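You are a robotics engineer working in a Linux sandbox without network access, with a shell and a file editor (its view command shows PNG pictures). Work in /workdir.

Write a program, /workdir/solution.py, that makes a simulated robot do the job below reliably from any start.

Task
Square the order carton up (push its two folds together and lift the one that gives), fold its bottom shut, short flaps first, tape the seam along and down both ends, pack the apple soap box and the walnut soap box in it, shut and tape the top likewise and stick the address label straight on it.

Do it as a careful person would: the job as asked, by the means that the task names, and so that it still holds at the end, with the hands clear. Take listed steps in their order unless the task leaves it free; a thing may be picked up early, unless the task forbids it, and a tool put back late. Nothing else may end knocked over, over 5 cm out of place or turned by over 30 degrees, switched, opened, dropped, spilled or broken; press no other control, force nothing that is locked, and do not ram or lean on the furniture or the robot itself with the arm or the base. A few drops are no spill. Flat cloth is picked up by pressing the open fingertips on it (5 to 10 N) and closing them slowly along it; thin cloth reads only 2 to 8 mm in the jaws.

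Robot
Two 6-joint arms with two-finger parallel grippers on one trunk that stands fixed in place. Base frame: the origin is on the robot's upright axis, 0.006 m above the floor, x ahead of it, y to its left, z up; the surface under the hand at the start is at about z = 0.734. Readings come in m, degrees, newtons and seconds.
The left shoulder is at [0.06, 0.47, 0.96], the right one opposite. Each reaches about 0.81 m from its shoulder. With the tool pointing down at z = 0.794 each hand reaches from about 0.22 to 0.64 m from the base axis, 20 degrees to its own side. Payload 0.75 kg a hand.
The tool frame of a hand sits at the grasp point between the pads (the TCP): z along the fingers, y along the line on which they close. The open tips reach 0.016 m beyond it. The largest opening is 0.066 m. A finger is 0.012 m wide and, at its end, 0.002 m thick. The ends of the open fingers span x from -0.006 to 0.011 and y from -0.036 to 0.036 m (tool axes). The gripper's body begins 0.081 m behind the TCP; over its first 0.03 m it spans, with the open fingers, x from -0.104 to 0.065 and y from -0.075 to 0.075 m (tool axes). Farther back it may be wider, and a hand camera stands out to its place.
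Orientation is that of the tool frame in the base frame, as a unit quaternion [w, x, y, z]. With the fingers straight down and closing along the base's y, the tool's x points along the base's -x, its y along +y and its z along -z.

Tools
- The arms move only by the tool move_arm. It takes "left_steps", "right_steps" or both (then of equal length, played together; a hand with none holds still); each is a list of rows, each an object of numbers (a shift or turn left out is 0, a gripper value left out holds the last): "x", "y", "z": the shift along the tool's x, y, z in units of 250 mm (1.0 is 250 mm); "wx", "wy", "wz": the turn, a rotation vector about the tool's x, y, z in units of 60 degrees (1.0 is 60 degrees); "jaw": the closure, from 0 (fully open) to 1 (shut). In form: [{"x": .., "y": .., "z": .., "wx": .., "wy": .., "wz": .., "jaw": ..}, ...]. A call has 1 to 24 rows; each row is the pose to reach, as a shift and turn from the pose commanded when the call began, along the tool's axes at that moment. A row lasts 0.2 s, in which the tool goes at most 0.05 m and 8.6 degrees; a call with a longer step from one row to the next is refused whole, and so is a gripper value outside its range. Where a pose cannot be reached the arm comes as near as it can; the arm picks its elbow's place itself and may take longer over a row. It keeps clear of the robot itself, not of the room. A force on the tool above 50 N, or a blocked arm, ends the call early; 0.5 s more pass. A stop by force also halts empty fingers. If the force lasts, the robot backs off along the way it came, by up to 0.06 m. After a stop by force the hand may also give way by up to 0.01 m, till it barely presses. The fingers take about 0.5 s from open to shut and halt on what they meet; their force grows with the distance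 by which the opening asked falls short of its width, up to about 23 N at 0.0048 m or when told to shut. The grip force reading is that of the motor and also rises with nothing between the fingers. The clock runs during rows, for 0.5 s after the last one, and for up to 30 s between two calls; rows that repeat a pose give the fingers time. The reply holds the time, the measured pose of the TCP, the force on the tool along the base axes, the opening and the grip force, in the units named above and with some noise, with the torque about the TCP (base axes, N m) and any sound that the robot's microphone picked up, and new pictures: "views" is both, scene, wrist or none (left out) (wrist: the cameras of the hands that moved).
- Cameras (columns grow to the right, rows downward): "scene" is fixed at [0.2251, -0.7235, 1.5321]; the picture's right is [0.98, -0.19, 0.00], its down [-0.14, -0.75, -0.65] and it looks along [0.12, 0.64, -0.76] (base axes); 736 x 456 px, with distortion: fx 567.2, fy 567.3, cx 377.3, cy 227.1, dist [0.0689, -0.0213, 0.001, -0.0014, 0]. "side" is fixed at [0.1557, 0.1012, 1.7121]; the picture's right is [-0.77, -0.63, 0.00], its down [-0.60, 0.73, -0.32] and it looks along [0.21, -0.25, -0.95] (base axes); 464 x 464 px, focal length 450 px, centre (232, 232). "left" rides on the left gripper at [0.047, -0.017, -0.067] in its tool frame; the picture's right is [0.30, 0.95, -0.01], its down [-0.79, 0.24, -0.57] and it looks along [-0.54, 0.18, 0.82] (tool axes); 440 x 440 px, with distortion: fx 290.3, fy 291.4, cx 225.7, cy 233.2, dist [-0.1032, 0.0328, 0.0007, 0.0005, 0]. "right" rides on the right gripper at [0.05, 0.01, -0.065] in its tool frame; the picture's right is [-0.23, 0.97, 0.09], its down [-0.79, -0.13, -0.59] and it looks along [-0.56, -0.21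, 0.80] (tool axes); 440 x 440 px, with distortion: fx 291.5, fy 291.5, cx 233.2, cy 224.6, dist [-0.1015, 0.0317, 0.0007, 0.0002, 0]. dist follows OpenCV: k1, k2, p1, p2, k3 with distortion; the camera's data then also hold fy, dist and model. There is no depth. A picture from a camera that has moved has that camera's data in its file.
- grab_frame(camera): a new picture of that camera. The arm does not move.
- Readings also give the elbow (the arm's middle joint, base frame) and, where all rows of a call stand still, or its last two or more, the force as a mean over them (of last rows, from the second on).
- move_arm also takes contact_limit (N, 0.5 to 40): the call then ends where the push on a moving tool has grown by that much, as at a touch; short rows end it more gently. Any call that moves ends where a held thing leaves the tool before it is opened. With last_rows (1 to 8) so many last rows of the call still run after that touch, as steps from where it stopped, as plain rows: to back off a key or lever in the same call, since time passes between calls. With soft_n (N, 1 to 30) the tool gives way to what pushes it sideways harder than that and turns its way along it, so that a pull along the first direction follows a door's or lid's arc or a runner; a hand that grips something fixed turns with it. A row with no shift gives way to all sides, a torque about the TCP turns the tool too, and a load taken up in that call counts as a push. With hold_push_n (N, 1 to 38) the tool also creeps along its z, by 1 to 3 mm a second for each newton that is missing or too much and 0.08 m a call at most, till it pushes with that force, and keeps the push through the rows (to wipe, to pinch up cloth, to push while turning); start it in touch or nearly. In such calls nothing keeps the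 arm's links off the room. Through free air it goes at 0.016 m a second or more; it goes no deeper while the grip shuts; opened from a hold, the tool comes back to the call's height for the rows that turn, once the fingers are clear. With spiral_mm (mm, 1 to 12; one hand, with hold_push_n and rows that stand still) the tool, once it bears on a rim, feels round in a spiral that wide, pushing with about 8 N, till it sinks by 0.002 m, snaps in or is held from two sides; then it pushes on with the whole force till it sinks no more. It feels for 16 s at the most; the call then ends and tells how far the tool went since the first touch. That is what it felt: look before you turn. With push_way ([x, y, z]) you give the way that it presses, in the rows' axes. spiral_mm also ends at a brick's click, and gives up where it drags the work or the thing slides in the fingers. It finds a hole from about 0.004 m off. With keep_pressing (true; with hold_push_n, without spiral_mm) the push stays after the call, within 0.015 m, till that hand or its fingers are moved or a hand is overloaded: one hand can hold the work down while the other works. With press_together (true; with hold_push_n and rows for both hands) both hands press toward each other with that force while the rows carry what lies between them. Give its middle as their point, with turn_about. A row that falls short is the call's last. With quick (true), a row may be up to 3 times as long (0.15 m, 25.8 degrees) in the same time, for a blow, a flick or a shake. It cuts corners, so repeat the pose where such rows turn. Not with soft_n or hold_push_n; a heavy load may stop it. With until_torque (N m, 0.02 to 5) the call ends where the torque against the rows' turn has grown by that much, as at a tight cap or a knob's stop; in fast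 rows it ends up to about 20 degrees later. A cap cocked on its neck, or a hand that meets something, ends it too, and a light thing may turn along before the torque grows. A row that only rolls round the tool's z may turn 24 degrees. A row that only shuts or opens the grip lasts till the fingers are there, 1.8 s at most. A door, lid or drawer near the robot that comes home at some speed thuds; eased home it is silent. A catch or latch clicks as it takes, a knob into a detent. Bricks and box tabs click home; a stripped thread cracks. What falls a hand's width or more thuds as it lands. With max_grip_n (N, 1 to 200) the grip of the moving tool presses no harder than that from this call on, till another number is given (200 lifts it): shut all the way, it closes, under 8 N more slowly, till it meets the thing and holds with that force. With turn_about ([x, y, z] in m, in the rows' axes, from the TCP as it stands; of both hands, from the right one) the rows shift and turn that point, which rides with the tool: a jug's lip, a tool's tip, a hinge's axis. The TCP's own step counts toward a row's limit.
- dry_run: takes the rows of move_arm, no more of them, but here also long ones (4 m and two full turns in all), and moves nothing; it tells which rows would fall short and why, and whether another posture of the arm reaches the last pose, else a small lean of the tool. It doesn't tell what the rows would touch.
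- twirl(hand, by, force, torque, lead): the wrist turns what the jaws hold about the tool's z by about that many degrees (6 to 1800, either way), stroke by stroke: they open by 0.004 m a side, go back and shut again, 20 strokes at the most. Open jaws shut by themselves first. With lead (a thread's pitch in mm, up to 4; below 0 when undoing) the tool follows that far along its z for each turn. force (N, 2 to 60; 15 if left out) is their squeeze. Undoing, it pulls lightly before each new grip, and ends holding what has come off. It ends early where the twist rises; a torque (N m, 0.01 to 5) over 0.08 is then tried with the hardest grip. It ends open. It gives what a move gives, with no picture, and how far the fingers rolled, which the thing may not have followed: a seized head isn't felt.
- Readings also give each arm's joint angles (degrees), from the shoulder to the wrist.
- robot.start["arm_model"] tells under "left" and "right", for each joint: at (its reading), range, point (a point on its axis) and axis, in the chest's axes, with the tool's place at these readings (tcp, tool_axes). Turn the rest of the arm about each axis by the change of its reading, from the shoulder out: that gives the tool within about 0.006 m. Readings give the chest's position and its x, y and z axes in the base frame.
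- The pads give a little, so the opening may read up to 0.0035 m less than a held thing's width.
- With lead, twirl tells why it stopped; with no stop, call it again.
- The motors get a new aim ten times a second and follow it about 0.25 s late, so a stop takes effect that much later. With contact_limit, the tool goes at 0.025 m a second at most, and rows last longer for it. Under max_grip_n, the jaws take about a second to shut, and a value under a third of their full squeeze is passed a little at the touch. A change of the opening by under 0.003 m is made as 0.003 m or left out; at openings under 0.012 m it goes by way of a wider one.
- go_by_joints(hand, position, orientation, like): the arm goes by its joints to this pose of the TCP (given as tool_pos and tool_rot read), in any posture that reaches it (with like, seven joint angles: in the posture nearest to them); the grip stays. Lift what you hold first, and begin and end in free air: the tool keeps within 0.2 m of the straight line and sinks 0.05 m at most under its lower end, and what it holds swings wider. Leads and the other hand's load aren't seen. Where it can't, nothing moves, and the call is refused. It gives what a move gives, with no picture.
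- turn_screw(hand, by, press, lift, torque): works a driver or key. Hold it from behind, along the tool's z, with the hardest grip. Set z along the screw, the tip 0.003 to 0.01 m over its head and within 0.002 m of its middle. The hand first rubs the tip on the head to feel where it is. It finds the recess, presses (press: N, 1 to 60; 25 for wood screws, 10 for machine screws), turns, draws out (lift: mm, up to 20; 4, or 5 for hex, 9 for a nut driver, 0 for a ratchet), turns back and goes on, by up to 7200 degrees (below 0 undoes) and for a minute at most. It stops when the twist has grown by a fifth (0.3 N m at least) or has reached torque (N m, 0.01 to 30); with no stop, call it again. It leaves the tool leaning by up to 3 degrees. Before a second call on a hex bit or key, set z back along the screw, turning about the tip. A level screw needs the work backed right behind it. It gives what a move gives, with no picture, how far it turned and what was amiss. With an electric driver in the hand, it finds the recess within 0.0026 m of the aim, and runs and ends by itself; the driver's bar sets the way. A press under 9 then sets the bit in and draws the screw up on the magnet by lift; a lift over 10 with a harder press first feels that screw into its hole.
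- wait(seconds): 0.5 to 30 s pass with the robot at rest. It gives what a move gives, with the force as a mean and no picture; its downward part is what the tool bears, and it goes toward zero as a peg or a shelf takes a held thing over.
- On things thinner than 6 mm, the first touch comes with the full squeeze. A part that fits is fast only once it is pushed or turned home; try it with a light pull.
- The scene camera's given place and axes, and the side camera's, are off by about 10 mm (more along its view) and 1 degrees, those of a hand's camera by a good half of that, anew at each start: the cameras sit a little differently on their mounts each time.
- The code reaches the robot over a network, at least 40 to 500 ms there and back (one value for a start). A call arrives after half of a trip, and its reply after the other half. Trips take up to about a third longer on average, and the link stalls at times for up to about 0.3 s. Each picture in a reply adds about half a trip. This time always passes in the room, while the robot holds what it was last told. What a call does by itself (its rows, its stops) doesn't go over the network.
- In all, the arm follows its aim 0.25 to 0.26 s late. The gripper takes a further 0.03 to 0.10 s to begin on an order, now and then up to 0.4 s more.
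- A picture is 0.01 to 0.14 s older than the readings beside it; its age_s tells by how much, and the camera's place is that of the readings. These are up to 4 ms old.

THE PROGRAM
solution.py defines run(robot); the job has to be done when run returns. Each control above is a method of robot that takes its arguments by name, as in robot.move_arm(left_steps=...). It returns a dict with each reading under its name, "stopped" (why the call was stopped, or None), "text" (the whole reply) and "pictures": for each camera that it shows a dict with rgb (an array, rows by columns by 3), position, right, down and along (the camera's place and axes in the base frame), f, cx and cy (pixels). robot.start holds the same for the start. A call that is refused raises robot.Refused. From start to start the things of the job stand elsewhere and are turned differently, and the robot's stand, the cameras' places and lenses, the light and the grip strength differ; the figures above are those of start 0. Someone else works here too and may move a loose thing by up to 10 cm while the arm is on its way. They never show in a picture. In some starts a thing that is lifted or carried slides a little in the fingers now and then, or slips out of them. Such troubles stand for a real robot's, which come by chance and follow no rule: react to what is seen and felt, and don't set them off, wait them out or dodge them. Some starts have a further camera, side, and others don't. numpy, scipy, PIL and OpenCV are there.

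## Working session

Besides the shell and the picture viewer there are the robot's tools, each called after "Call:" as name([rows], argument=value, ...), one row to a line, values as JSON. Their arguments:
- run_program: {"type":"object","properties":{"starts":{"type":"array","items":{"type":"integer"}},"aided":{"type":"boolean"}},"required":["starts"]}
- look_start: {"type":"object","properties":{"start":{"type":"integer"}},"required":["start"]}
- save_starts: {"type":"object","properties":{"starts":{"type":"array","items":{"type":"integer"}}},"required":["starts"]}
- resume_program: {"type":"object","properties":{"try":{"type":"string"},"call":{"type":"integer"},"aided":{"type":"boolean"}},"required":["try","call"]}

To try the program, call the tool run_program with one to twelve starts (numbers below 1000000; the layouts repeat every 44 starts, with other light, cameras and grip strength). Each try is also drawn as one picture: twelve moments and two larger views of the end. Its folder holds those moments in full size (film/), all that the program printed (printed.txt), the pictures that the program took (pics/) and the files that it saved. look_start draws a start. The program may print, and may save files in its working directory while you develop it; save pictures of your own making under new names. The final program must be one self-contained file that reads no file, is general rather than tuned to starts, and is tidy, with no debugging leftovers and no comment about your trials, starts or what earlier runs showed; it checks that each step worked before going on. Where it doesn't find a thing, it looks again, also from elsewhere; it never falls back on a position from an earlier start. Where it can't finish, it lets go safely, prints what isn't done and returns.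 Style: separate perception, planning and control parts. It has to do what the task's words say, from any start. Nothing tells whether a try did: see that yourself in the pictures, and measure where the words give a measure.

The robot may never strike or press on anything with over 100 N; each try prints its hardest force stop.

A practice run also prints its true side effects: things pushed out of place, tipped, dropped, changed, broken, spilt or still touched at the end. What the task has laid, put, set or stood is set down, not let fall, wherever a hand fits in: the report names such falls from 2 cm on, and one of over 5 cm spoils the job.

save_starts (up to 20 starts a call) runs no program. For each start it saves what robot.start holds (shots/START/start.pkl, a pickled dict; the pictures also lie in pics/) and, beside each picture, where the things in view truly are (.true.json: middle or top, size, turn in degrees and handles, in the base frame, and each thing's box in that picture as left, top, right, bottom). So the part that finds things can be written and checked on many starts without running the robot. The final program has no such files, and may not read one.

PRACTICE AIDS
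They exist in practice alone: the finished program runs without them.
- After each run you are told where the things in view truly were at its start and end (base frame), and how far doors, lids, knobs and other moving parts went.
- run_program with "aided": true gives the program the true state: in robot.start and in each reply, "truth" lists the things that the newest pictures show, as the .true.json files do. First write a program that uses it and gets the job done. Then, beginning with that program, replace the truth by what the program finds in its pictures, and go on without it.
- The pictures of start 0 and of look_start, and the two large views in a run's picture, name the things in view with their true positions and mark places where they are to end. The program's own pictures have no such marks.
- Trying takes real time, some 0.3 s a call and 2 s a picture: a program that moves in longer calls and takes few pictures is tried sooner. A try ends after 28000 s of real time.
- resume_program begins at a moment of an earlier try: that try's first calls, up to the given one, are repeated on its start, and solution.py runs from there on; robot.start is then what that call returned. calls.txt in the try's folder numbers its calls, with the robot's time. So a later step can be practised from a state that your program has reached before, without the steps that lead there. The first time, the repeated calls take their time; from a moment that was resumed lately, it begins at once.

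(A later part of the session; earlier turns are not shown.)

```bash
cd /workdir && cat src/66_skills2.py
```

```text
def wall_for(hand, carton, walls):
    """Of two opposite walls, the one on this hand's side."""
    return max(walls, key=lambda wall: carton.walls()[wall, 1, 1] * Arm(hand).sign)


def handling(carton, styles, goal, turn=0, height=0.0, higher=0.0):
    """The open fingertips squeeze the end walls and bring the carton to the goal: along the table, or else lifted to a
    height and turned over about the line between them.

    A hand's style is the slant of the line through its two fingertips, and its tilt about that line at the start and
    at the end; tilted by more than some 15 degrees, fingertips still push, but don't grip.
    Phases: squeeze; lift; turn; set down; off.
    """
    slack = 0.0
    if isinstance(carton, LyingCarton):  # the squeeze brings leaning walls upright
        slack, carton = 0.8 * WIDTH * abs(cos(carton.corner)), carton.changed(corner=90)
    middle, place, axis, solids, grips = carton.middle[:3, 3], goal.middle[:3, 3], seam_of(carton)[1], carton.solids(), []
    wanted = (0.1 + goal.table - np.array([middle[2], place[2]])).clip(0, (0.018, 0.012) if turn else (0.027, 0))
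    for hand, (slant, *tilts) in styles.items():  # off the middle of the wall, where the hand would be too near the table
        raised = (wanted + (0, higher * (1 - 0.5 * abs(sin(slant))))) @ [UP, UP @ rotation(axis, turn)]
        wall = shifted(carton.walls()[wall_for(hand, carton, SHORT)], raised)
        grips.append((wall @ pose(-0.004 * Y, spin(1, np.radians(slant)) @ axes(Y, X)), tilts))
    swivel = azimuth(seam_of(goal)[1]) - azimuth(axis)

    def key(part, above=0.0, clear=0.0, high=0.0):
        turned_over = about(middle, UP, part * swivel) @ about(middle, axis, part * turn)
        lift = carton.table + max(above - solids.at(turned_over).corners()[..., 2].min(), high - middle[2])
        moved, T = shifted(turned_over, part * (place - middle) * [1, 1, 0] + lift * UP), []
        for grip, tilts in grips:
            tilt = np.interp(part, (0, 1), tilts)
            T.append(moved @ backed(backed(grip, clear + 0.007 * abs(sin(tilt))) @ pose(R=spin(1, np.radians(tilt))), TIP))
        return dict(T=T, force=[(moved @ grip)[:3, 2] * (0 if clear else 12 if turn else 9) for grip, _ in grips], work=solids.at(moved))

    cost = goal.cost + height + 10 * higher + sum((first ** 2 + last ** 2) / 3000 + 0.3 * abs(sin(slant)) for slant, first, last in styles.values())
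    motion = Motion(styles, gap=0.056 if turn else OPEN, **key(0, clear=0.025 + slack), cost=cost)
    motion.to(**key(0, clear=0.003), step=0.01).to(**key(0), rows=6).to(rows=2).then()
    above = 0.025 * bool(turn)
    motion.to(**key(0, above), step=0.005).then()
    for part in np.linspace(0, 1, abs(turn) // 20 + 3):
        motion.to(**key(part, above, high=height), step=0.01, turn=4 if turn else 2.5)
    motion.then().to(**key(1, above), step=0.01).to(**key(1, 0.001), step=0.004).then()
    return motion.to(**key(1, clear=0.002), rows=6).to(**key(1, clear=0.025), step=0.012)


LIFTING = dict(make=handling, styles=list(product((0, 40, 140, 180, 220, 320), (-9, 9), (-9, 9))), height=(0.15, 0.21))
STANDING_UP = dict(LIFTING, turn=[90], higher=(0, 0.028))
PUSHING = dict(make=handling, styles=[(slant, way * first, way * last) for slant, way in product(np.add.outer((0, 180), spread(30, 15)).flat, (1, -1))
                                      for first, last in product((12, 33, 52), repeat=2)])


def shoving(carton, far, lean, roll):
    """Fingertips push the lying carton by an end wall, so far to the left. Phases: down; push; off."""
    hand, out = "right" if far > 0 else "left", np.sign(far) * carton.T[:3, 0]
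    touch = tool_at(carton.place + (LENGTH / 2 + 0.008) * out + 0.04 * UP, axes(leaning(out, lean), roll * carton.T[:3, 1]))
    motion = Motion(hand, shifted(touch, 0.03 * (UP + out)), OPEN, carton.solids()).by(-0.03 * UP).then().to(touch, step=0.008)
    return motion.by(-abs(far) * out, step=0.008, carry=True).then().by(0.025 * out).by(0.04 * UP)


SHOVING = dict(make=shoving, lean=(35, 45, 55), roll=(1, -1))


def folding(carton, styles, flaps, hard=1.0):
    """A hand lays its outer pad on a flap and folds it in. The other one does the same with the opposite flap, or else
    backs that wall up with its shut fingers.

    The short flaps are pressed far into the carton, so that they spring back to level. A hand's style is its roll, and
    its lean outward and along the crease. Phases: down; begin to fold; fold; ease off.
    """
    short, gap = flaps[0] in SHORT, 0.034

    def key(angle, part=1.0, clear=0.0, above=0.0):
        T, forces, gaps = [], [], []
        bend = max(angle, min(*carton.flaps[list(flaps)], 85))
        lever = np.interp(bend, (100, 140), (0.05, 0.037)) if short else 0.054
        for hand, (roll, lean, sideways) in styles.items():
            wall = wall_for(hand, carton, SHORT if short else LONG)
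            crease, inward, _, hinge = carton.hinges()[wall, :3].T
            onto, along = cos(bend) * inward - sin(bend) * UP, sin(bend) * inward + cos(bend) * UP
            force = part * hard * (0.2 if short else 0.36) / lever * (onto - 0.45 * cos(bend) * along * (len(flaps) == 1))
            if wall in flaps:
                spot, lean = hinge + lever * along - (0.003 + clear) * onto, np.interp(bend, (100, 140), (lean, 2))
            else:
                spot, force = hinge + (0.012 if carton.flaps[wall] < 10 else -0.02) * UP - (0.006 + clear) * inward, max(force @ inward, 0) * inward
            R = rotation(np.cross(UP, crease) * np.sign(crease @ Y) * -Arm(hand).sign, sideways) @ axes(leaning(-inward, lean), roll * inward)
            gaps.append(gap * (wall in flaps))
            T.append(tool_at(spot + above * UP, R, -roll * gaps[-1] / 2))
            forces.append(force)
        return dict(T=T, force=forces, gap=gaps, work=carton.folded(flaps, bend).solids())

    motion = Motion(styles, **key(0, 0, 0.012, 0.05), cost=sum(0.01 * (lean + abs(sideways)) for _, lean, sideways in styles.values()))
    motion.to(**key(0, 0, 0.012), step=0.012).then().to(**key(0, 0), rows=3).to(**key(10), rows=5).to(**key(25), rows=3).then()
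    for angle in range(30, 101 if short else 91, 10):
        motion.to(**key(angle), rows=2)
    if short:
        gap = 0.016
        for angle in (110, 125, 140, 152):
            motion.to(**key(angle), rows=3)
    motion.then()
    for angle, part in ((135, 0.6), (115, 0.3), (90, 0)) if short else ((70, 0.4), (52, 0)):
        motion.to(**key(angle, part), rows=3)
    return motion.to(**key(angle, 0, 0.008)).by(0.055 * UP)


FOLDING = {SHORT: dict(make=folding, flaps=[SHORT], styles=list(product((1, -1), (20, 28), (0, -8, 8)))),
           **{(flap,): dict(make=folding, flaps=[(flap,)], styles=list(product((1, -1), (15, 30, 40), (0, 15, 30, 40)))) for flap in range(4)}}


def seam_of(carton):
    """The middle of the shut carton's top, and the way along its seam to the left."""
    return carton.middle[:3, 3] + (HEIGHT + CARD) / 2 * UP, carton.T[:3, 0] * np.sign(carton.T[1, 0])


def holding(carton, along, aside, lean, swing, roll):
    """The left fingertips press the carton's top down: astride the seam, or aside from it. Phases: on; off."""
    top, ahead = seam_of(carton)
    out = rotation(UP, -swing) @ ahead
    touch = tool_at(top + along * ahead + aside * np.cross(ahead, UP) + 0.007 * UP, axes(leaning(out, lean), roll * np.cross(out, UP)))
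    motion = Motion("left", shifted(touch, (0.03 if aside else 0.075) * UP), 0.034 if aside else OPEN, carton.folded().solids(), cost=0.005 * lean)
    for angle in () if aside else (48, 60, 75):
        motion.to(shifted(touch, 0.058 * cos(angle) * UP), 2 * (WIDTH / 2 - 0.058 * sin(angle)), -10 * UP * (angle > 50), step=0.008, rows=3)
    motion.to(touch, 0.034, step=0.008).to(force=-17 * UP, rows=4).then()
    return motion.to(force=0, rows=3).by(0.04 * UP, step=0.012)


HOLDING_ASTRIDE = dict(make=holding, along=[0.065], aside=[0], lean=(25, 37), swing=[0], roll=(1, -1))
HOLDING_ASIDE = dict(make=holding, along=(0, 0.03, 0.06), aside=[0.06], lean=(30, 40), swing=(70, 90, 110), roll=(1, -1))


def taking(thing, hand, grip, height, turn=0, cost=0.0):
    """The jaws may stand turned a little against the thing, which then gives way. Phases: down to it; up."""
    grasp = thing.T @ grip
    twisted = about(grasp[:3, 3], UP, turn)
    motion = Motion(hand, shifted(twisted @ grasp, min(height, 0.07) * UP), thing.gap, thing.solids()[:3], cost=cost + 0.05 * abs(turn))
    motion.grip, motion.breadth = grip, thing.breadth
    return motion.to(twisted @ grasp, step=0.012).then().by(height * UP, gap=0, step=0.008, carry=True)


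def laying(thing, hand, grip):
    """Phases: down onto the table; up without it."""
    grasp = thing.T @ grip
    motion = Motion(hand, shifted(grasp, 0.05 * UP), 0, cost=thing.cost)
    motion.load[hand] = thing.solids().at(inverse(grasp)).grown(-0.008)
    return motion.to(shifted(grasp, 0.015 * UP), step=0.012).to(grasp, step=0.004).then().by(0.06 * UP, gap=thing.gap, step=0.012)


def taking_gun(gun, lean, turn):
    return taking(gun, "right", HeldGun(lean).grip, 0.1, turn, 0.2 * abs(lean - 42))


def taping(carton, held, first, last, pull=1.2, firm=5.5):
    """The roller starts on one end wall, goes up it, along the seam and down the other end wall, where the tape is cut.

    The handle's slope (from level and ahead) goes from first to last; pull is the force that unwinds the tape, and firm
    presses it on. The roller would catch on the edges, and then leap, were it not led round them at a distance.
    Phases: onto the wall and a little way up; over the edge; along a part of the seam; on and over the edge; down; cut; off.
    """
    (top, ahead), end, grip, solids = seam_of(carton), LENGTH / 2 + CARD, held.grip, carton.folded().solids()
    depth = 0.046 if carton.below else 0.054  # the top's tape stops short of the bottom's

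    def key(along, down, facing, slope, press=0.0, drag=pull, clear=0.0):
        def direction(degrees):
            return cos(degrees) * ahead + sin(degrees) * UP

        R = axes(np.cross(UP, ahead), direction(slope + 90))
        gun = pose(top + along * ahead - down * UP + (0.0125 + clear) * direction(facing) - R @ Gun.roller, R)
        return dict(T=gun @ grip, force=drag * direction(facing - 90) - press * direction(facing), work=solids)

    motion = Motion("right", gap=0, **key(-end, depth, 180, first, 0, 0, 0.03), cost=0.1 * (abs(first - 90) + abs(last - 28)))
    motion.load["right"] = held.solids()
    motion.to(**key(-end, depth, 180, first, 0, 0), step=0.008).to(**key(-end, depth, 180, first, firm, 0), rows=6).to(rows=2)
    motion.to(**key(-end, depth - 0.014, 180, first, firm), rows=4).then()
    motion.to(**key(-end, 0.014, 180, first, firm), step=0.006).to(**key(-end, 0.003, 180, first, 1.5), rows=6)
    motion.to(**key(-end, -0.008, 180, first), rows=4).to(**key(-end, -0.008, 120, first), rows=3)
    motion.to(**key(0.005 - end, -0.007, 90, first), rows=3).to(**key(0.018 - end, -0.005, 90, first), rows=4).then()
    motion.to(**key(0.02 - end, 0, 90, first), rows=2).to(**key(0.022 - end, 0, 90, first, firm), rows=5)
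    motion.to(**key(-0.02, 0, 90, 85, firm + 1), step=0.008).then()
    for part in np.arange(1, 9) / 8:
        motion.to(**key(-0.02 + part * (end + 0.005), 0, 90, 85 + part * (last - 85), firm + 0.8 - part), rows=3)
    motion.to(**key(end, 0, 90, last, 2), rows=5).to(**key(end + 0.004, -0.003, 70, last), rows=4)
    motion.to(**key(end + 0.014, -0.006, 0, last), rows=5).to(**key(end + 0.014, 0.014, 0, last), rows=5).then()
    motion.to(**key(end + 0.012, 0.015, 0, last)).to(**key(end, 0.016, 0, last, 0.5), rows=4)
    motion.to(**key(end, 0.024, 0, last, firm), rows=6).to(**key(end, depth, 0, last, firm), step=0.006).then()
    for slope in (35, 42, 49, 56):
        motion.to(**key(end, depth, 0, slope, 4.5, 0), turn=2)
    return motion.then().to(**key(end, depth, 0, 56, 0, 0, 0.022), step=0.005).by(0.06 * UP)


TAKING_GUN = dict(make=taking_gun, lean=(42, 35), turn=(0, 7, -7))
TAPING = dict(make=taping, first=(90, 84), last=(28, 34))
PACKING_GRIP = pose((-0.024, 0, 0.027), axes(leaning(X, 12), -Y))  # high and near one end, so that the hand has room in the carton
PACKING_LOAD = Soap(0, 0, 0, 0).solids().at(inverse(PACKING_GRIP))


def taking_soap(soap, end):
    return taking(soap, "left", pose(R=rotation(UP, end)) @ PACKING_GRIP, 0.05)


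def packing(carton, hand, slot, side, tilt, entry):
    """The hand leans across the carton and sets the soap down beside its middle. Phases: down; out."""
    ahead = seam_of(carton)[1]
    across = np.cross(UP, ahead)

    def key(tilt, above):
        T = pose(R=rotation(across, tilt) @ axes(leaning(side * across, 30), side * np.cross(across, UP)))
        soap = PACKING_LOAD.at(T)
        low = np.r_[soap.T[0, :2, 3], soap.corners()[..., 2].min()]
        return shifted(T, carton.place + 0.031 * slot * ahead - 0.021 * side * across + (1.3 * CARD + above) * UP - low)

    way = [key(entry * -Arm(hand).sign, HEIGHT + FLAP + 0.015), key(-tilt * slot, 0.085), key(-tilt * slot, 0)]
    motion = Motion(hand, way[0], 0, cost=0.04 * tilt + 0.005 * entry)
    motion.load[hand], motion.around = PACKING_LOAD.grown(-0.01), carton.solids().grown(-0.002)
    motion.to(way[1], step=0.012, turn=4).to(way[2], step=0.007).then()
    return motion.to(way[1], OPEN, step=0.01).to(way[0], step=0.015)


TAKING_SOAP = dict(make=taking_soap, end=(0, 180))
PACKING = dict(make=packing, side=(1, -1), tilt=(6, 14), entry=(0, 15, 30))


PINCH = 0.014  # how much of the label's length is between the fingers
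SAG = 12  # by how many degrees it hangs down from them


def label_grip(swing, roll):
    """The tool's pose on the label, in a frame at the pinched end whose y runs along the label and whose z is its face."""
    return tool_at((0.03 * sin(swing), PINCH - 0.004 * abs(sin(swing)), 0), axes(heading(90 + swing), roll * UP))


def taking_label(feeder, hand, bend, swing, roll):
    """The fingers come round the label's free end, which they bend up as they shut. Phases: in; up."""
    front = pose((0, Feeder.label_front, Feeder.top + 0.001))
    pinch = feeder.T @ about(apply(front, (PINCH + 0.002) * Y), X, -bend) @ front @ label_grip(swing, roll)
    motion = Motion(hand, shifted(pinch, -0.025 * feeder.T[:3, 1]), 0.04, feeder.solids()[:1], cost=0.03 * bend + 0.01 * abs(swing))
    motion.to(pinch, step=0.006).then().by(0.03 * UP + 0.006 * feeder.T[:3, 1], gap=0, step=0.005)
    return motion.by(0.035 * UP + 0.018 * feeder.T[:3, 1], step=0.005).by(0.05 * UP, step=0.008)


def laying_label(carton, hand, grip, way, bend):
    """The label's free end comes down first, and the rest is lowered after it. Phases: down; fingers off."""
    top, ahead = seam_of(carton)

    def key(height):
        span = np.sqrt(Label.length ** 2 - min(1.1 * height, Label.length * sin(bend + SAG)) ** 2)
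        return pose(top - way * ahead * (span - Label.length / 2) + height * UP, axes(UP, way * ahead) @ rotation(X, -bend)) @ grip

    motion = Motion(hand, key(0.125), 0, carton.solids(), cost=0.02 * abs(bend - 40))
    for height in (0.085, 0.07, 0.055, 0.04, 0.028):
        motion.to(key(height), step=0.005)
    motion.then().by(0.004 * UP, gap=0.016, rows=4)
    return motion.to(backed(motion.keys[-1].T[0], 0.04), step=0.005).by(0.04 * UP)


def pressing(carton, hand, spots, lean, toward, roll):
    """The fingertips dab the top to either side of the seam, at spots (along it, apart). Phases: all but lifting off; off."""
    top, ahead = seam_of(carton)
    R = axes(leaning(toward * ahead, lean), roll * np.cross(ahead, UP))
    motion = Motion(hand, tool_at(top + spots[0][0] * ahead + 0.05 * UP, R), spots[0][1], carton.solids(), cost=0.03 * abs(lean - 22))
    for k, (along, gap) in enumerate(spots):
        motion.to(tool_at(top + along * ahead + 0.012 * UP, R), gap, step=0.012).by(-0.01 * UP, rows=2).to(force=-7 * UP, rows=3).to(rows=2)
        if k == len(spots) - 1:
            motion.then()
        motion.by(0.008 * UP, force=0, rows=3)
    return motion.by(0.04 * UP)


TAKING_LABEL = dict(make=taking_label, hand=["left"], bend=(20, 27, 35, 50), swing=(-50, -25, 0, 25), roll=(1, -1))
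LAYING_LABEL = dict(make=laying_label, hand=["left"], way=(1, -1), bend=(30, 40, 50))
PRESSING = dict(make=pressing, lean=(5, 22, 32), toward=(1, -1), roll=(1, -1))
```

```bash
cd /workdir && cat src/70_control.py src/80_job.py src/90_run.py
```

```text
# ======================================================================================
# Control
# ======================================================================================

ROW_NAMES, ROW_UNITS = ("x", "y", "z", "wx", "wy", "wz"), np.repeat([0.25, np.pi / 3], 3)


class Arms:
    """Moves the arms along planned paths, making up for the friction and softness of their joints."""

    def __init__(self, robot, models):
        self.robot, self.reading, self.models = robot, robot.start, models
        self.aim = {hand: self.read_pose(hand) for hand in HANDS}  # the pose last commanded
        self.goal = {hand: self.joints(hand) for hand in HANDS}  # the posture that it should bring about
        self.gap = dict.fromkeys(HANDS, OPEN)
        self.force = dict.fromkeys(HANDS, np.zeros(3))
        self.load = dict.fromkeys(HANDS, Boxes())  # what is carried, in the tool's frame, from its heavy middle to its working end
        self.weight = dict.fromkeys(HANDS, 0.0)
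        self.sense = dict.fromkeys(HANDS, np.zeros(6))  # which way each joint last moved
        self.trim = dict.fromkeys(HANDS, np.zeros((2, 6)))  # the lag beyond the model's, for either sense
        self.heard = ""

    def read_pose(self, hand):
        return pose(self.reading[hand + "_tool_pos"], Rotation.from_quat(np.roll(self.reading[hand + "_tool_rot"], -1)).as_matrix())

    def joints(self, hand):
        return np.radians(np.delete(self.reading[hand + "_joint angles"], 2))

    def opening(self, hand):
        return self.reading[hand + "_finger_gap"]

    def flipped(self, hand):
        """Is the wrist bent backward?"""
        return (self.goal[hand] + self.models[hand].offsets)[4] < 0

    def give(self, hand, q, force):
        """How far the joints give when the hand bears its load and pushes with this force."""
        if not len(self.load[hand].half):
            return self.models[hand].give(q, force)
        middle, end = self.load[hand].T[[0, -1], :3, 3]
        return self.models[hand].give(q, self.weight[hand] * UP, middle) + self.models[hand].give(q, force, end)

    def posture(self, hand):
        """The joint readings, less what the joints give unseen under load."""
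        return self.joints(hand) - FLEX * self.give(hand, self.joints(hand), self.force[hand])

    def pose(self, hand):
        """Where the tool truly is."""
        return self.models[hand].forward(self.posture(hand))

    def target(self, hand):
        """Where the tool is meant to be."""
        return self.models[hand].forward(self.goal[hand])

    def spread(self):
        """How much farther apart the hands are than they are meant to be."""
        return np.subtract(*(np.linalg.norm((T("left") - T("right"))[:3, 3]) for T in (self.pose, self.target)))

    def boxes(self, hand):
        return self.models[hand].boxes(self.joints(hand), self.opening(hand), load=self.load[hand])

    def free(self, hand):
        return not len(self.load[hand].half) and not self.force[hand].any()

    def astray(self, hand):
        """Is the arm far from the posture that is meant?"""
        return effort(self.pose(hand), self.target(hand), 0.09, 25) > 1 or self.joints(hand)[4] * self.goal[hand][4] < -0.02

    def restate(self, hand):
        """Command the aim outright, if the robot will have it, so that the rows that follow count from a known pose."""
        T, like = self.aim[hand], np.insert(np.degrees(self.goal[hand]), 2, 0)
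        try:
            self.reading = self.robot.go_by_joints(hand=hand, position=T[:3, 3].tolist(), like=like.tolist(),
                                                   orientation=np.roll(Rotation.from_matrix(T[:3, :3]).as_quat(), 1).tolist())
        except self.robot.Refused:
            return False
        return True

    def command(self, hand, q, force, sense):
        """The pose to command so that the arm takes the posture q while the fingertips push with the force."""
        model = self.models[hand]
        trim = (self.trim[hand] * (1 + np.outer([-1, 1], sense))).sum(0) / 2
        q = np.clip(q + (1 + FLEX) * self.give(hand, q, force) - model.lag(q, sense) - trim, *(LIMITS + [0.01, -0.01]).T)
        return Arm(hand).forward(np.maximum(q, [-9, -9, 0.36, -9, -9, -9]))

    def follow(self, tracks, **options):
        """Play a track of (posture, opening, force) for each of the given hands."""
        hands, rows = list(tracks), []
        last = [(self.aim[hand], self.goal[hand], self.sense[hand]) for hand in hands]
        for states in zip(*tracks.values()):
            senses = [np.clip(sense + (q - goal) / 0.003, -1, 1) for (q, _, _), (_, goal, sense) in zip(states, last)]
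            aims = np.array([self.command(hand, q, force, sense) for hand, (q, _, force), sense in zip(hands, states, senses)])
            rows.append((aims, states, senses))
            last = [(aim, q, sense) for aim, (q, _, _), sense in zip(aims, states, senses)]
        while rows:
            before = [np.array([self.aim[hand] for hand in hands])] + [row[0] for row in rows]
            rows = [(aims, *row[1:]) for start, row in zip(before, rows) for aims in steps(start, row[0], 0.049, 8.5)]
            rows = rows[self.send(hands, rows[:24], **options):]

    def send(self, hands, rows, **call):
        """One call of move_arm; gives how many of the rows were played."""
        for k, hand in enumerate(hands):
            moves = twist(inverse(self.aim[hand]) @ np.array([aims[k] for aims, _, _ in rows])) / ROW_UNITS
            call[hand + "_steps"] = [dict(zip(ROW_NAMES, move), jaw=float(np.clip(1 - states[k][1] / OPEN, 0, 1)))
                                     for move, (_, states, _) in zip(moves.tolist(), rows)]
        self.reading = self.robot.move_arm(**call)
        self.heard += str(self.reading.get("heard"))
        stopped, cut_short = self.reading["stopped"], re.search(r"(?:stopped in|the arm can:) row (\d+)", self.reading["text"])
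        played = min(max(int(cut_short.group(1)), 1), len(rows)) if cut_short else len(rows)
        for hand, aim, state, sense in zip(hands, *rows[played - 1]):
            self.aim[hand], self.sense[hand] = self.read_pose(hand) if stopped else aim, sense
            self.goal[hand], self.gap[hand], self.force[hand] = state
        if stopped:
            trouble = stopped if "left the tool" not in stopped or any(len(self.load[hand].half) for hand in hands) else None
        elif cut_short:  # where the wrist is straight, rows can get stuck, but the joints can go on
            D("! short", [self.goal[hand][4] for hand in hands])  #D
            passed = any(abs(self.goal[hand][4]) < 0.3 for hand in hands) and all(self.restate(hand) for hand in hands)
            trouble = None if passed else "a pose is out of reach"
        else:
            trouble = "an arm is not where it should be" if any(self.astray(hand) for hand in hands) else None
        if trouble:
            for hand in hands:
                self.aim[hand], self.goal[hand], self.force[hand] = self.read_pose(hand), self.joints(hand), np.zeros(3)
            raise Trouble(trouble)
        return played - bool(stopped)

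    def travel(self, hand, path, gap, speed=1.0):
        """Go along a path in joint space, starting and ending softly."""
        T = Arm(hand).forward(path)
        work = np.maximum(effort(T[:-1], T[1:], 0.044, 7.7), np.degrees(abs(np.diff(path, axis=0))).max(1) / 12) / speed
        count = int(work.sum()) + 3
        pace = np.minimum(np.minimum(np.arange(count) + 1, count - np.arange(count)), 3)
        marks = np.cumsum(pace) / pace.sum() * work.sum()
        rows = np.transpose([np.interp(marks, np.r_[0, np.cumsum(work)], joint) for joint in path.T])
        self.trim[hand] = self.trim[hand] * (count < 5)
        self.follow({hand: [(q, gap if 2 * k >= count - 3 else self.gap[hand], np.zeros(3)) for k, q in enumerate(rows)]})

    def play(self, motion, *phases, back=False):
        """Play a motion, or some phases of it, from where the hands are."""
        tracks = {hand: [] for hand in motion.hands}
        T, force, gap = (np.array([now(hand) for hand in motion.hands]) for now in (self.target, self.force.get, self.gap.get))
        for key in motion.keys[::-1 if back else 1]:
            if key.phase in phases or not phases:
                way = steps(T, key.T, key.step, key.turn, key.rows)
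                for part, poses in zip(np.arange(1, len(way) + 1) / len(way), way):
                    for hand, at, push, opening in zip(motion.hands, poses, force + part * (key.force - force), gap + part * (key.gap - gap)):
                        q = self.models[hand].backward(at, self.flipped(hand))
                        if headroom(q) < -3:
                            raise Trouble(f"the {hand} arm doesn't reach")
                        tracks[hand].append((q, opening, push))
                T, force, gap = key.T, key.force, key.gap
        self.follow(tracks)

    def here(self, hands, **how):
        """A motion that begins where the hands are."""
        hands = (hands,) if isinstance(hands, str) else hands
        return Motion(hands, *([now(hand) for hand in hands] for now in (self.target, self.gap.get)), force=[self.force[hand] for hand in hands], **how)

    def true_up(self, hands, tolerance=0.0012):
        """In free air: correct the command till the joints read as they should."""
        for _ in range(3):
            astray = [hand for hand in hands if effort(self.pose(hand), self.target(hand), tolerance, 1) > 1]
            for hand in astray:
                off, sense = np.clip(self.posture(hand) - self.goal[hand], -0.07, 0.07), self.sense[hand]
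                self.trim[hand] = self.trim[hand] + off * np.clip(1 + 0.6 * np.outer([-1, 1], sense), 0, 1)
                self.sense[hand] = np.where(abs(off) > 0.002, -np.sign(off), sense)
            if astray:
                self.follow({hand: [(self.goal[hand], self.gap[hand], self.force[hand])] for hand in astray})

    def catch_up(self, hands):
        """Aim as much farther on as the table's drag has held the hands back."""
        wanted = np.array([self.target(hand) for hand in hands])
        for _ in range(2):
            self.play(self.here(hands).by((wanted - [self.pose(hand) for hand in hands])[:, :3, 3] * [1, 1, 0], step=0.008))

    def start(self, motion):
        """From close by, come exactly to where a motion begins."""
        self.play(Motion(motion.hands, motion.keys[0].T, motion.keys[0].gap))
        self.true_up(motion.hands)

    def grip(self, hand, force=200):
        self.follow({hand: [(self.goal[hand], 0.0, self.force[hand])] * 6}, max_grip_n=force)

    def carry(self, hand, load, weight):
        self.load[hand], self.weight[hand] = load, weight

    def release(self, hand, gap=OPEN):
        self.load[hand] = Boxes()
        self.follow({hand: [(self.goal[hand], gap, self.force[hand])] * 3}, max_grip_n=200)

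    def wait(self, seconds):
        self.reading = self.robot.wait(seconds=seconds)


# ======================================================================================
# The job
# ======================================================================================

TABLE_GUESS = 0.737
SEARCHES = {  # where on the table to search: the thing at the middle of that area, its half size, turns and step
    "carton": (LyingCarton(0.39, -0.13, -90, TABLE_GUESS), (0.22, 0.3), (42, 3.5), 0.012),
    "leaflet": (Leaflet(0.75, -0.15, -90, TABLE_GUESS), (0.2, 0.4), (40, 4), 0.012),
    "feeder": (Feeder(0.5, 0.15, -90, TABLE_GUESS), (0.27, 0.4), (64, 8), 0.009),
    "gun": (Gun(0.46, -0.55, 10, TABLE_GUESS), (0.22, 0.22), (77, 7), 0.009),
    **{name: (Soap(0.45, 0.1, 0, TABLE_GUESS).changed(tint=tint), (0.3, 0.45), (84, 12), 0.007) for name, tint in Soap.tints.items()}}


class Worker:
    """Looking and reaching, as all steps of the job use them."""

    def __init__(self, robot):
        self.robot, self.things, self.views = robot, {}, []
        self.carried = {}  # for a hand: the name of a thing, how it lay, and the hand's pose on it
        self.calibration = Calibration(robot.start["pictures"])
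        self.fixed = [name for name in self.calibration.cameras if name not in HANDS]
        self.arms = Arms(robot, self.calibration.arms)
        self.planner = Planner(self.arms, self.things)
        self.mounts = {hand: inverse(self.arms.read_pose(hand)) @ self.view(hand, robot.start).given for hand in HANDS}

    def view(self, camera, reply=None, margin=0.008):
        picture = (reply or self.robot.grab_frame(camera=camera))["pictures"][camera]
        joints, gaps = ({hand: read(hand) for hand in HANDS} for read in (self.arms.joints, self.arms.opening))
        return self.calibration.prepare(View(camera, picture, joints, gaps), margin)

    def look(self, *hands, margin=0.008):
        return [self.view(camera, margin=margin) for camera in (*self.fixed, *hands)]

    def go(self, hand, q, gap=None):
        gap = self.arms.gap[hand] if gap is None else gap
        if abs(q - self.arms.goal[hand]).max() > 0.002 or gap != self.arms.gap[hand]:
            path = self.planner.route(hand, q, max(gap, self.arms.gap[hand]))
            self.arms.travel(hand, path, gap, 0.6 if len(self.arms.load[hand].half) else 1.0)

    def approach(self, motion):
        """Bring the hands to where a motion begins, the one whose place is free first."""
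        moves = list(zip(motion.hands, (q[0] for q in motion.q), motion.keys[0].gap))
        moves.sort(key=lambda move: -self.arms.models[move[0]].boxes(*move[1:]).clearance(self.arms.boxes(OTHER[move[0]])))
        for move in moves:
            self.go(*move)

    def park(self, *hands):
        for hand in hands:
            q = np.radians([-25 if hand == "right" else 0, -62, 150, 0, 55, 0])
            if abs(q - self.arms.goal[hand]).max() > 0.01:
                self.go(hand, q)
                self.arms.restate(hand)

    def look_at(self, hand, target, distances=(0.25, 0.4), slant=0.4, way=-UP):
        poses = self.planner.viewpoints(hand, self.mounts[hand], target, distances, slant, 250, way)
        self.approach(self.planner.choose("look there", poses, margin=0.03))
        return self.view(hand)

    def search(self, name, views):
        thing, half, turns, step = SEARCHES[name]
        table = self.things["carton"].table if self.things else TABLE_GUESS
        return locate(turned(thing.changed(table=table), *turns), views, half, step, 5)

    def track(self, name, *hands, **expected):
        """Find a thing where it is expected, else round about, else from other places. Gives it as it is now."""
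        thing = self.things[name] = self.things[name].changed(**expected)
        views = self.look(*hands)
        for wide in (0, 1, 1, 2, 2):
            found = follow(thing, views, wide)
            CMP(name, found, views)  #D
            if convincing(found, views):
                self.things[name], self.views = found, views
                return found
            if wide:
                free = [hand for hand in HANDS if self.arms.free(hand)]
                if not free:
                    break
                hand = min(free, key=lambda hand: np.linalg.norm(Arm(hand).shoulder - thing.place))
                self.park(*set(free) - {hand})
                views = [self.look_at(hand, thing.solids().corners().mean((0, 1)), (0.3, 0.45))] + self.look()
        raise Trouble(f"the {name} is not to be seen")

    def track_after(self, name, motion, **expected):
        """Find a thing where a motion should have left it."""
        T = motion.keys[-1].work.T[0] @ inverse(motion.keys[0].work.T[0]) @ self.things[name].T
        return self.track(name, *motion.hands, x=T[0, 3], y=T[1, 3], yaw=azimuth(T[:3, 0]), **expected)

    def notice_changes(self):
        """Has a loose thing gone from its place to another one that the last views show?"""
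        moved = False
        for name in {*LOOSE, "feeder"} & set(self.things):
            thing = self.things[name]
            if not convincing(thing, self.views):
                found = follow(thing, self.views, 1)
                if convincing(found, self.views) and apart(found, thing) > 0.012 and agreement(found, self.views)[0] > 0.6:
                    D("moved!", name); CMP(name, found, self.views)  #D
                    self.things[name], moved = found, True
        return moved

    def reach(self, purpose, name, make, **choices):
        """Choose a motion on a thing and go to its start. Look again from there, and start anew if anything has moved."""
        for _ in range(4):
            before = self.things[name]
            motion = self.planner.choose(purpose, self.planner.options(name, before, make, **choices), [name])
            D(purpose, {k: v for k, v in motion.choice.items() if np.isscalar(v) or k == 'styles'}, motion.cost)  #D
            self.approach(motion)
            if apart(before, self.track(name, *filter(self.arms.free, motion.hands))) < 0.01 and not self.notice_changes():
                motion = next(alternatives(make, self.things[name], **only(motion.choice)))
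                self.arms.start(motion)
                return motion
        raise Trouble(f"the {name} doesn't stay where it is")

    def holds(self, hand, thing):
        return abs(self.arms.opening(hand) + 0.001 - thing.breadth) < 0.006

    def take_hold(self, hand, name):
        self.arms.grip(hand, self.things[name].squeeze)
        if not self.holds(hand, self.things[name]):
            raise Trouble(f"the {name} is not between the fingers")

    def take(self, name, **skill):
        motion = self.reach(f"take the {name}", name, **skill)
        hand, thing = motion.hands[0], self.things[name]
        self.arms.play(motion, 0)
        self.arms.true_up([hand])
        self.take_hold(hand, name)
        self.carried[hand] = name, self.things.pop(name), motion.grip
        self.arms.carry(hand, thing.solids().at(inverse(thing.T @ motion.grip)), thing.weight)
        self.arms.play(motion, 1)

    def put_back(self, hand):
        """Lay what the hand carries where it lay, or else find where it has fallen."""
        name, thing, grip = self.carried[hand]
        if self.holds(hand, thing):
            motion = self.planner.choose(f"put the {name} back", alternatives(laying, thing=close_to(thing), hand=[hand], grip=[grip]), margin=0)
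            self.approach(motion)
            self.arms.true_up([hand])
            self.arms.play(motion, 0)
            self.things[name] = motion.choice["thing"]
        else:
            motion, below = None, self.arms.pose(hand) @ inverse(grip)
            self.things[name] = thing.changed(x=below[0, 3], y=below[1, 3], yaw=azimuth(below[:3, 0]))
        del self.carried[hand]
        self.arms.release(hand, thing.gap)
        if motion:
            self.arms.play(motion, 1)

    def withdraw(self):
        """Stop pushing, let go of what is not being carried, and draw the hands back from whatever they touch."""
        self.arms.play(self.arms.here(HANDS).to(force=0, rows=4))
        for hand in HANDS:
            if self.arms.free(hand) and self.arms.opening(hand) > self.arms.gap[hand] + 0.003:
                self.arms.release(hand, min(self.arms.opening(hand) + 0.02, OPEN))
            if self.arms.boxes(hand).clearance(self.planner.obstacles([hand])) < 0.015:
                self.arms.play(self.planner.retreat(hand))

    def let_go(self):
        """From whatever the hands were doing, put down what they carry and bring them clear."""
        self.withdraw()
        self.park(*set(HANDS) - set(self.carried))
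        for hand in list(self.carried):
            self.put_back(hand)
            self.park(hand)

    def calibration_views(self, hand, carton, count=7):
        """Pictures of the flat carton from postures that differ as much as they can."""
        postures = np.zeros((0, 6))
        for farthest, slant in ((0.45, 0.6), (0.55, 0.8), (0.62, 0.9), (0.7, 0.9)):
            if len(postures) < 30:
                poses = self.planner.viewpoints(hand, self.mounts[hand], carton.middle[:3, 3], (farthest - 0.17, farthest), slant, 400)
                q = np.reshape([motion.q[0][0] for motion in self.planner.feasible(poses, margin=0.05)], (-1, 6))
                postures = np.vstack([postures, q[(headroom(q) > 10) & (abs(q[:, 3]) < 1.7) & (abs(q[:, 4]) > 0.25)]])
        chosen = [postures[0]]
        for _ in range(count):
            chosen.append(postures[np.linalg.norm((postures[:, None] - chosen) * [2, 2, 2, 1, 1.5, 0.6], axis=2).min(1).argmax()])
        views = []
        for q in sorted(chosen[1:], key=lambda q: q[5]):
            self.go(hand, q)
            views.append(self.view(hand, margin=0.025))
        self.park(hand)
        return views

    def calibrate(self):
        """Find the errors of the arms' and cameras' readings, and the table's height, from the flat carton."""
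        self.things.clear()
        first = self.search("carton", [self.view(self.fixed[0], self.robot.start, 0.025)])
        self.things.update(carton=first, unexplored=Unexplored(0, 0, 0, TABLE_GUESS))
        for hand in HANDS:
            self.arms.restate(hand)
        self.park(*HANDS)
        for enough in (0.72, 0.62, 0.5):
            views = self.look(margin=0.025)
            finds = [refine(first, views[:1])] + [self.search("carton", [view]) for view in views]
            carton = max(finds, key=lambda find: max(evidence(find, [view]) for view in views) * resemblance(find, views))
            for hand in HANDS:
                views += self.calibration_views(hand, carton)
            carton = self.calibration.begin(carton, views, self.mounts)
            CMP("carton", carton, views)  #D
            if all(agreement(carton, [view for view in views if view.name == hand])[0] > enough for hand in HANDS):
                self.things["carton"] = carton
                return views
            self.calibration.adopt(0 * self.calibration.x)
            first = carton
        raise Trouble("the flat carton is not to be found")

    def survey(self):
        """Find all the things and the table's edge, and refine the calibration on them."""
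        earlier = self.calibrate()
        views, missing, table = self.look(), list(SEARCHES)[1:], self.things["carton"].table
        for scatter in (0, 0.1, 0.1):
            for hand, spots in (("left", ((0.42, 0.28), (0.42, 0.05))), ("right", ((0.46, -0.53),))):
                spots = self.planner.random.uniform(-scatter, scatter, 2) + spots
                views += [self.look_at(hand, np.array([x, y, table]), (0.4, 0.48), 0.25) for x, y in spots]
                self.park(hand)
            for name in list(missing):
                thing = self.search(name, views)
                CMP(name, thing, views)  #D
                if convincing(thing, views):
                    self.things[name] = thing
                    missing.remove(name)
            if not missing:
                break
        if set(missing) - {"leaflet"}:
            raise Trouble("not to be found: " + ", ".join(missing))
        del self.things["unexplored"]
        things = self.calibration.improve(list(self.things.values()), earlier + views, (3, 2, 1.5, 1))
        self.things.update(zip(list(self.things), things))
        self.planner.table_edge = table_edge(things, earlier + views)
        D("edge", self.planner.table_edge[:2, [0, 3]].ravel())  #D


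def run(robot):
    job = Job(robot)

    def succeeds(*actions):
        try:
            for action in actions:
                action()
        except Exception as trouble:  # whatever has gone wrong, the hands must end up clear
            D(traceback.format_exc())  #D
            print("Trouble:", trouble)
            return False
        return True

    for k, (_, step) in enumerate(job.steps()):
        if not succeeds(step) and not any(succeeds(job.recover, step) for _ in range(3)):
            succeeds(job.let_go) or succeeds(job.withdraw)
            print("Not done:", "; ".join(words for words, _ in job.steps()[k:]))
            return
    print("The carton is packed, taped and labelled.")
```

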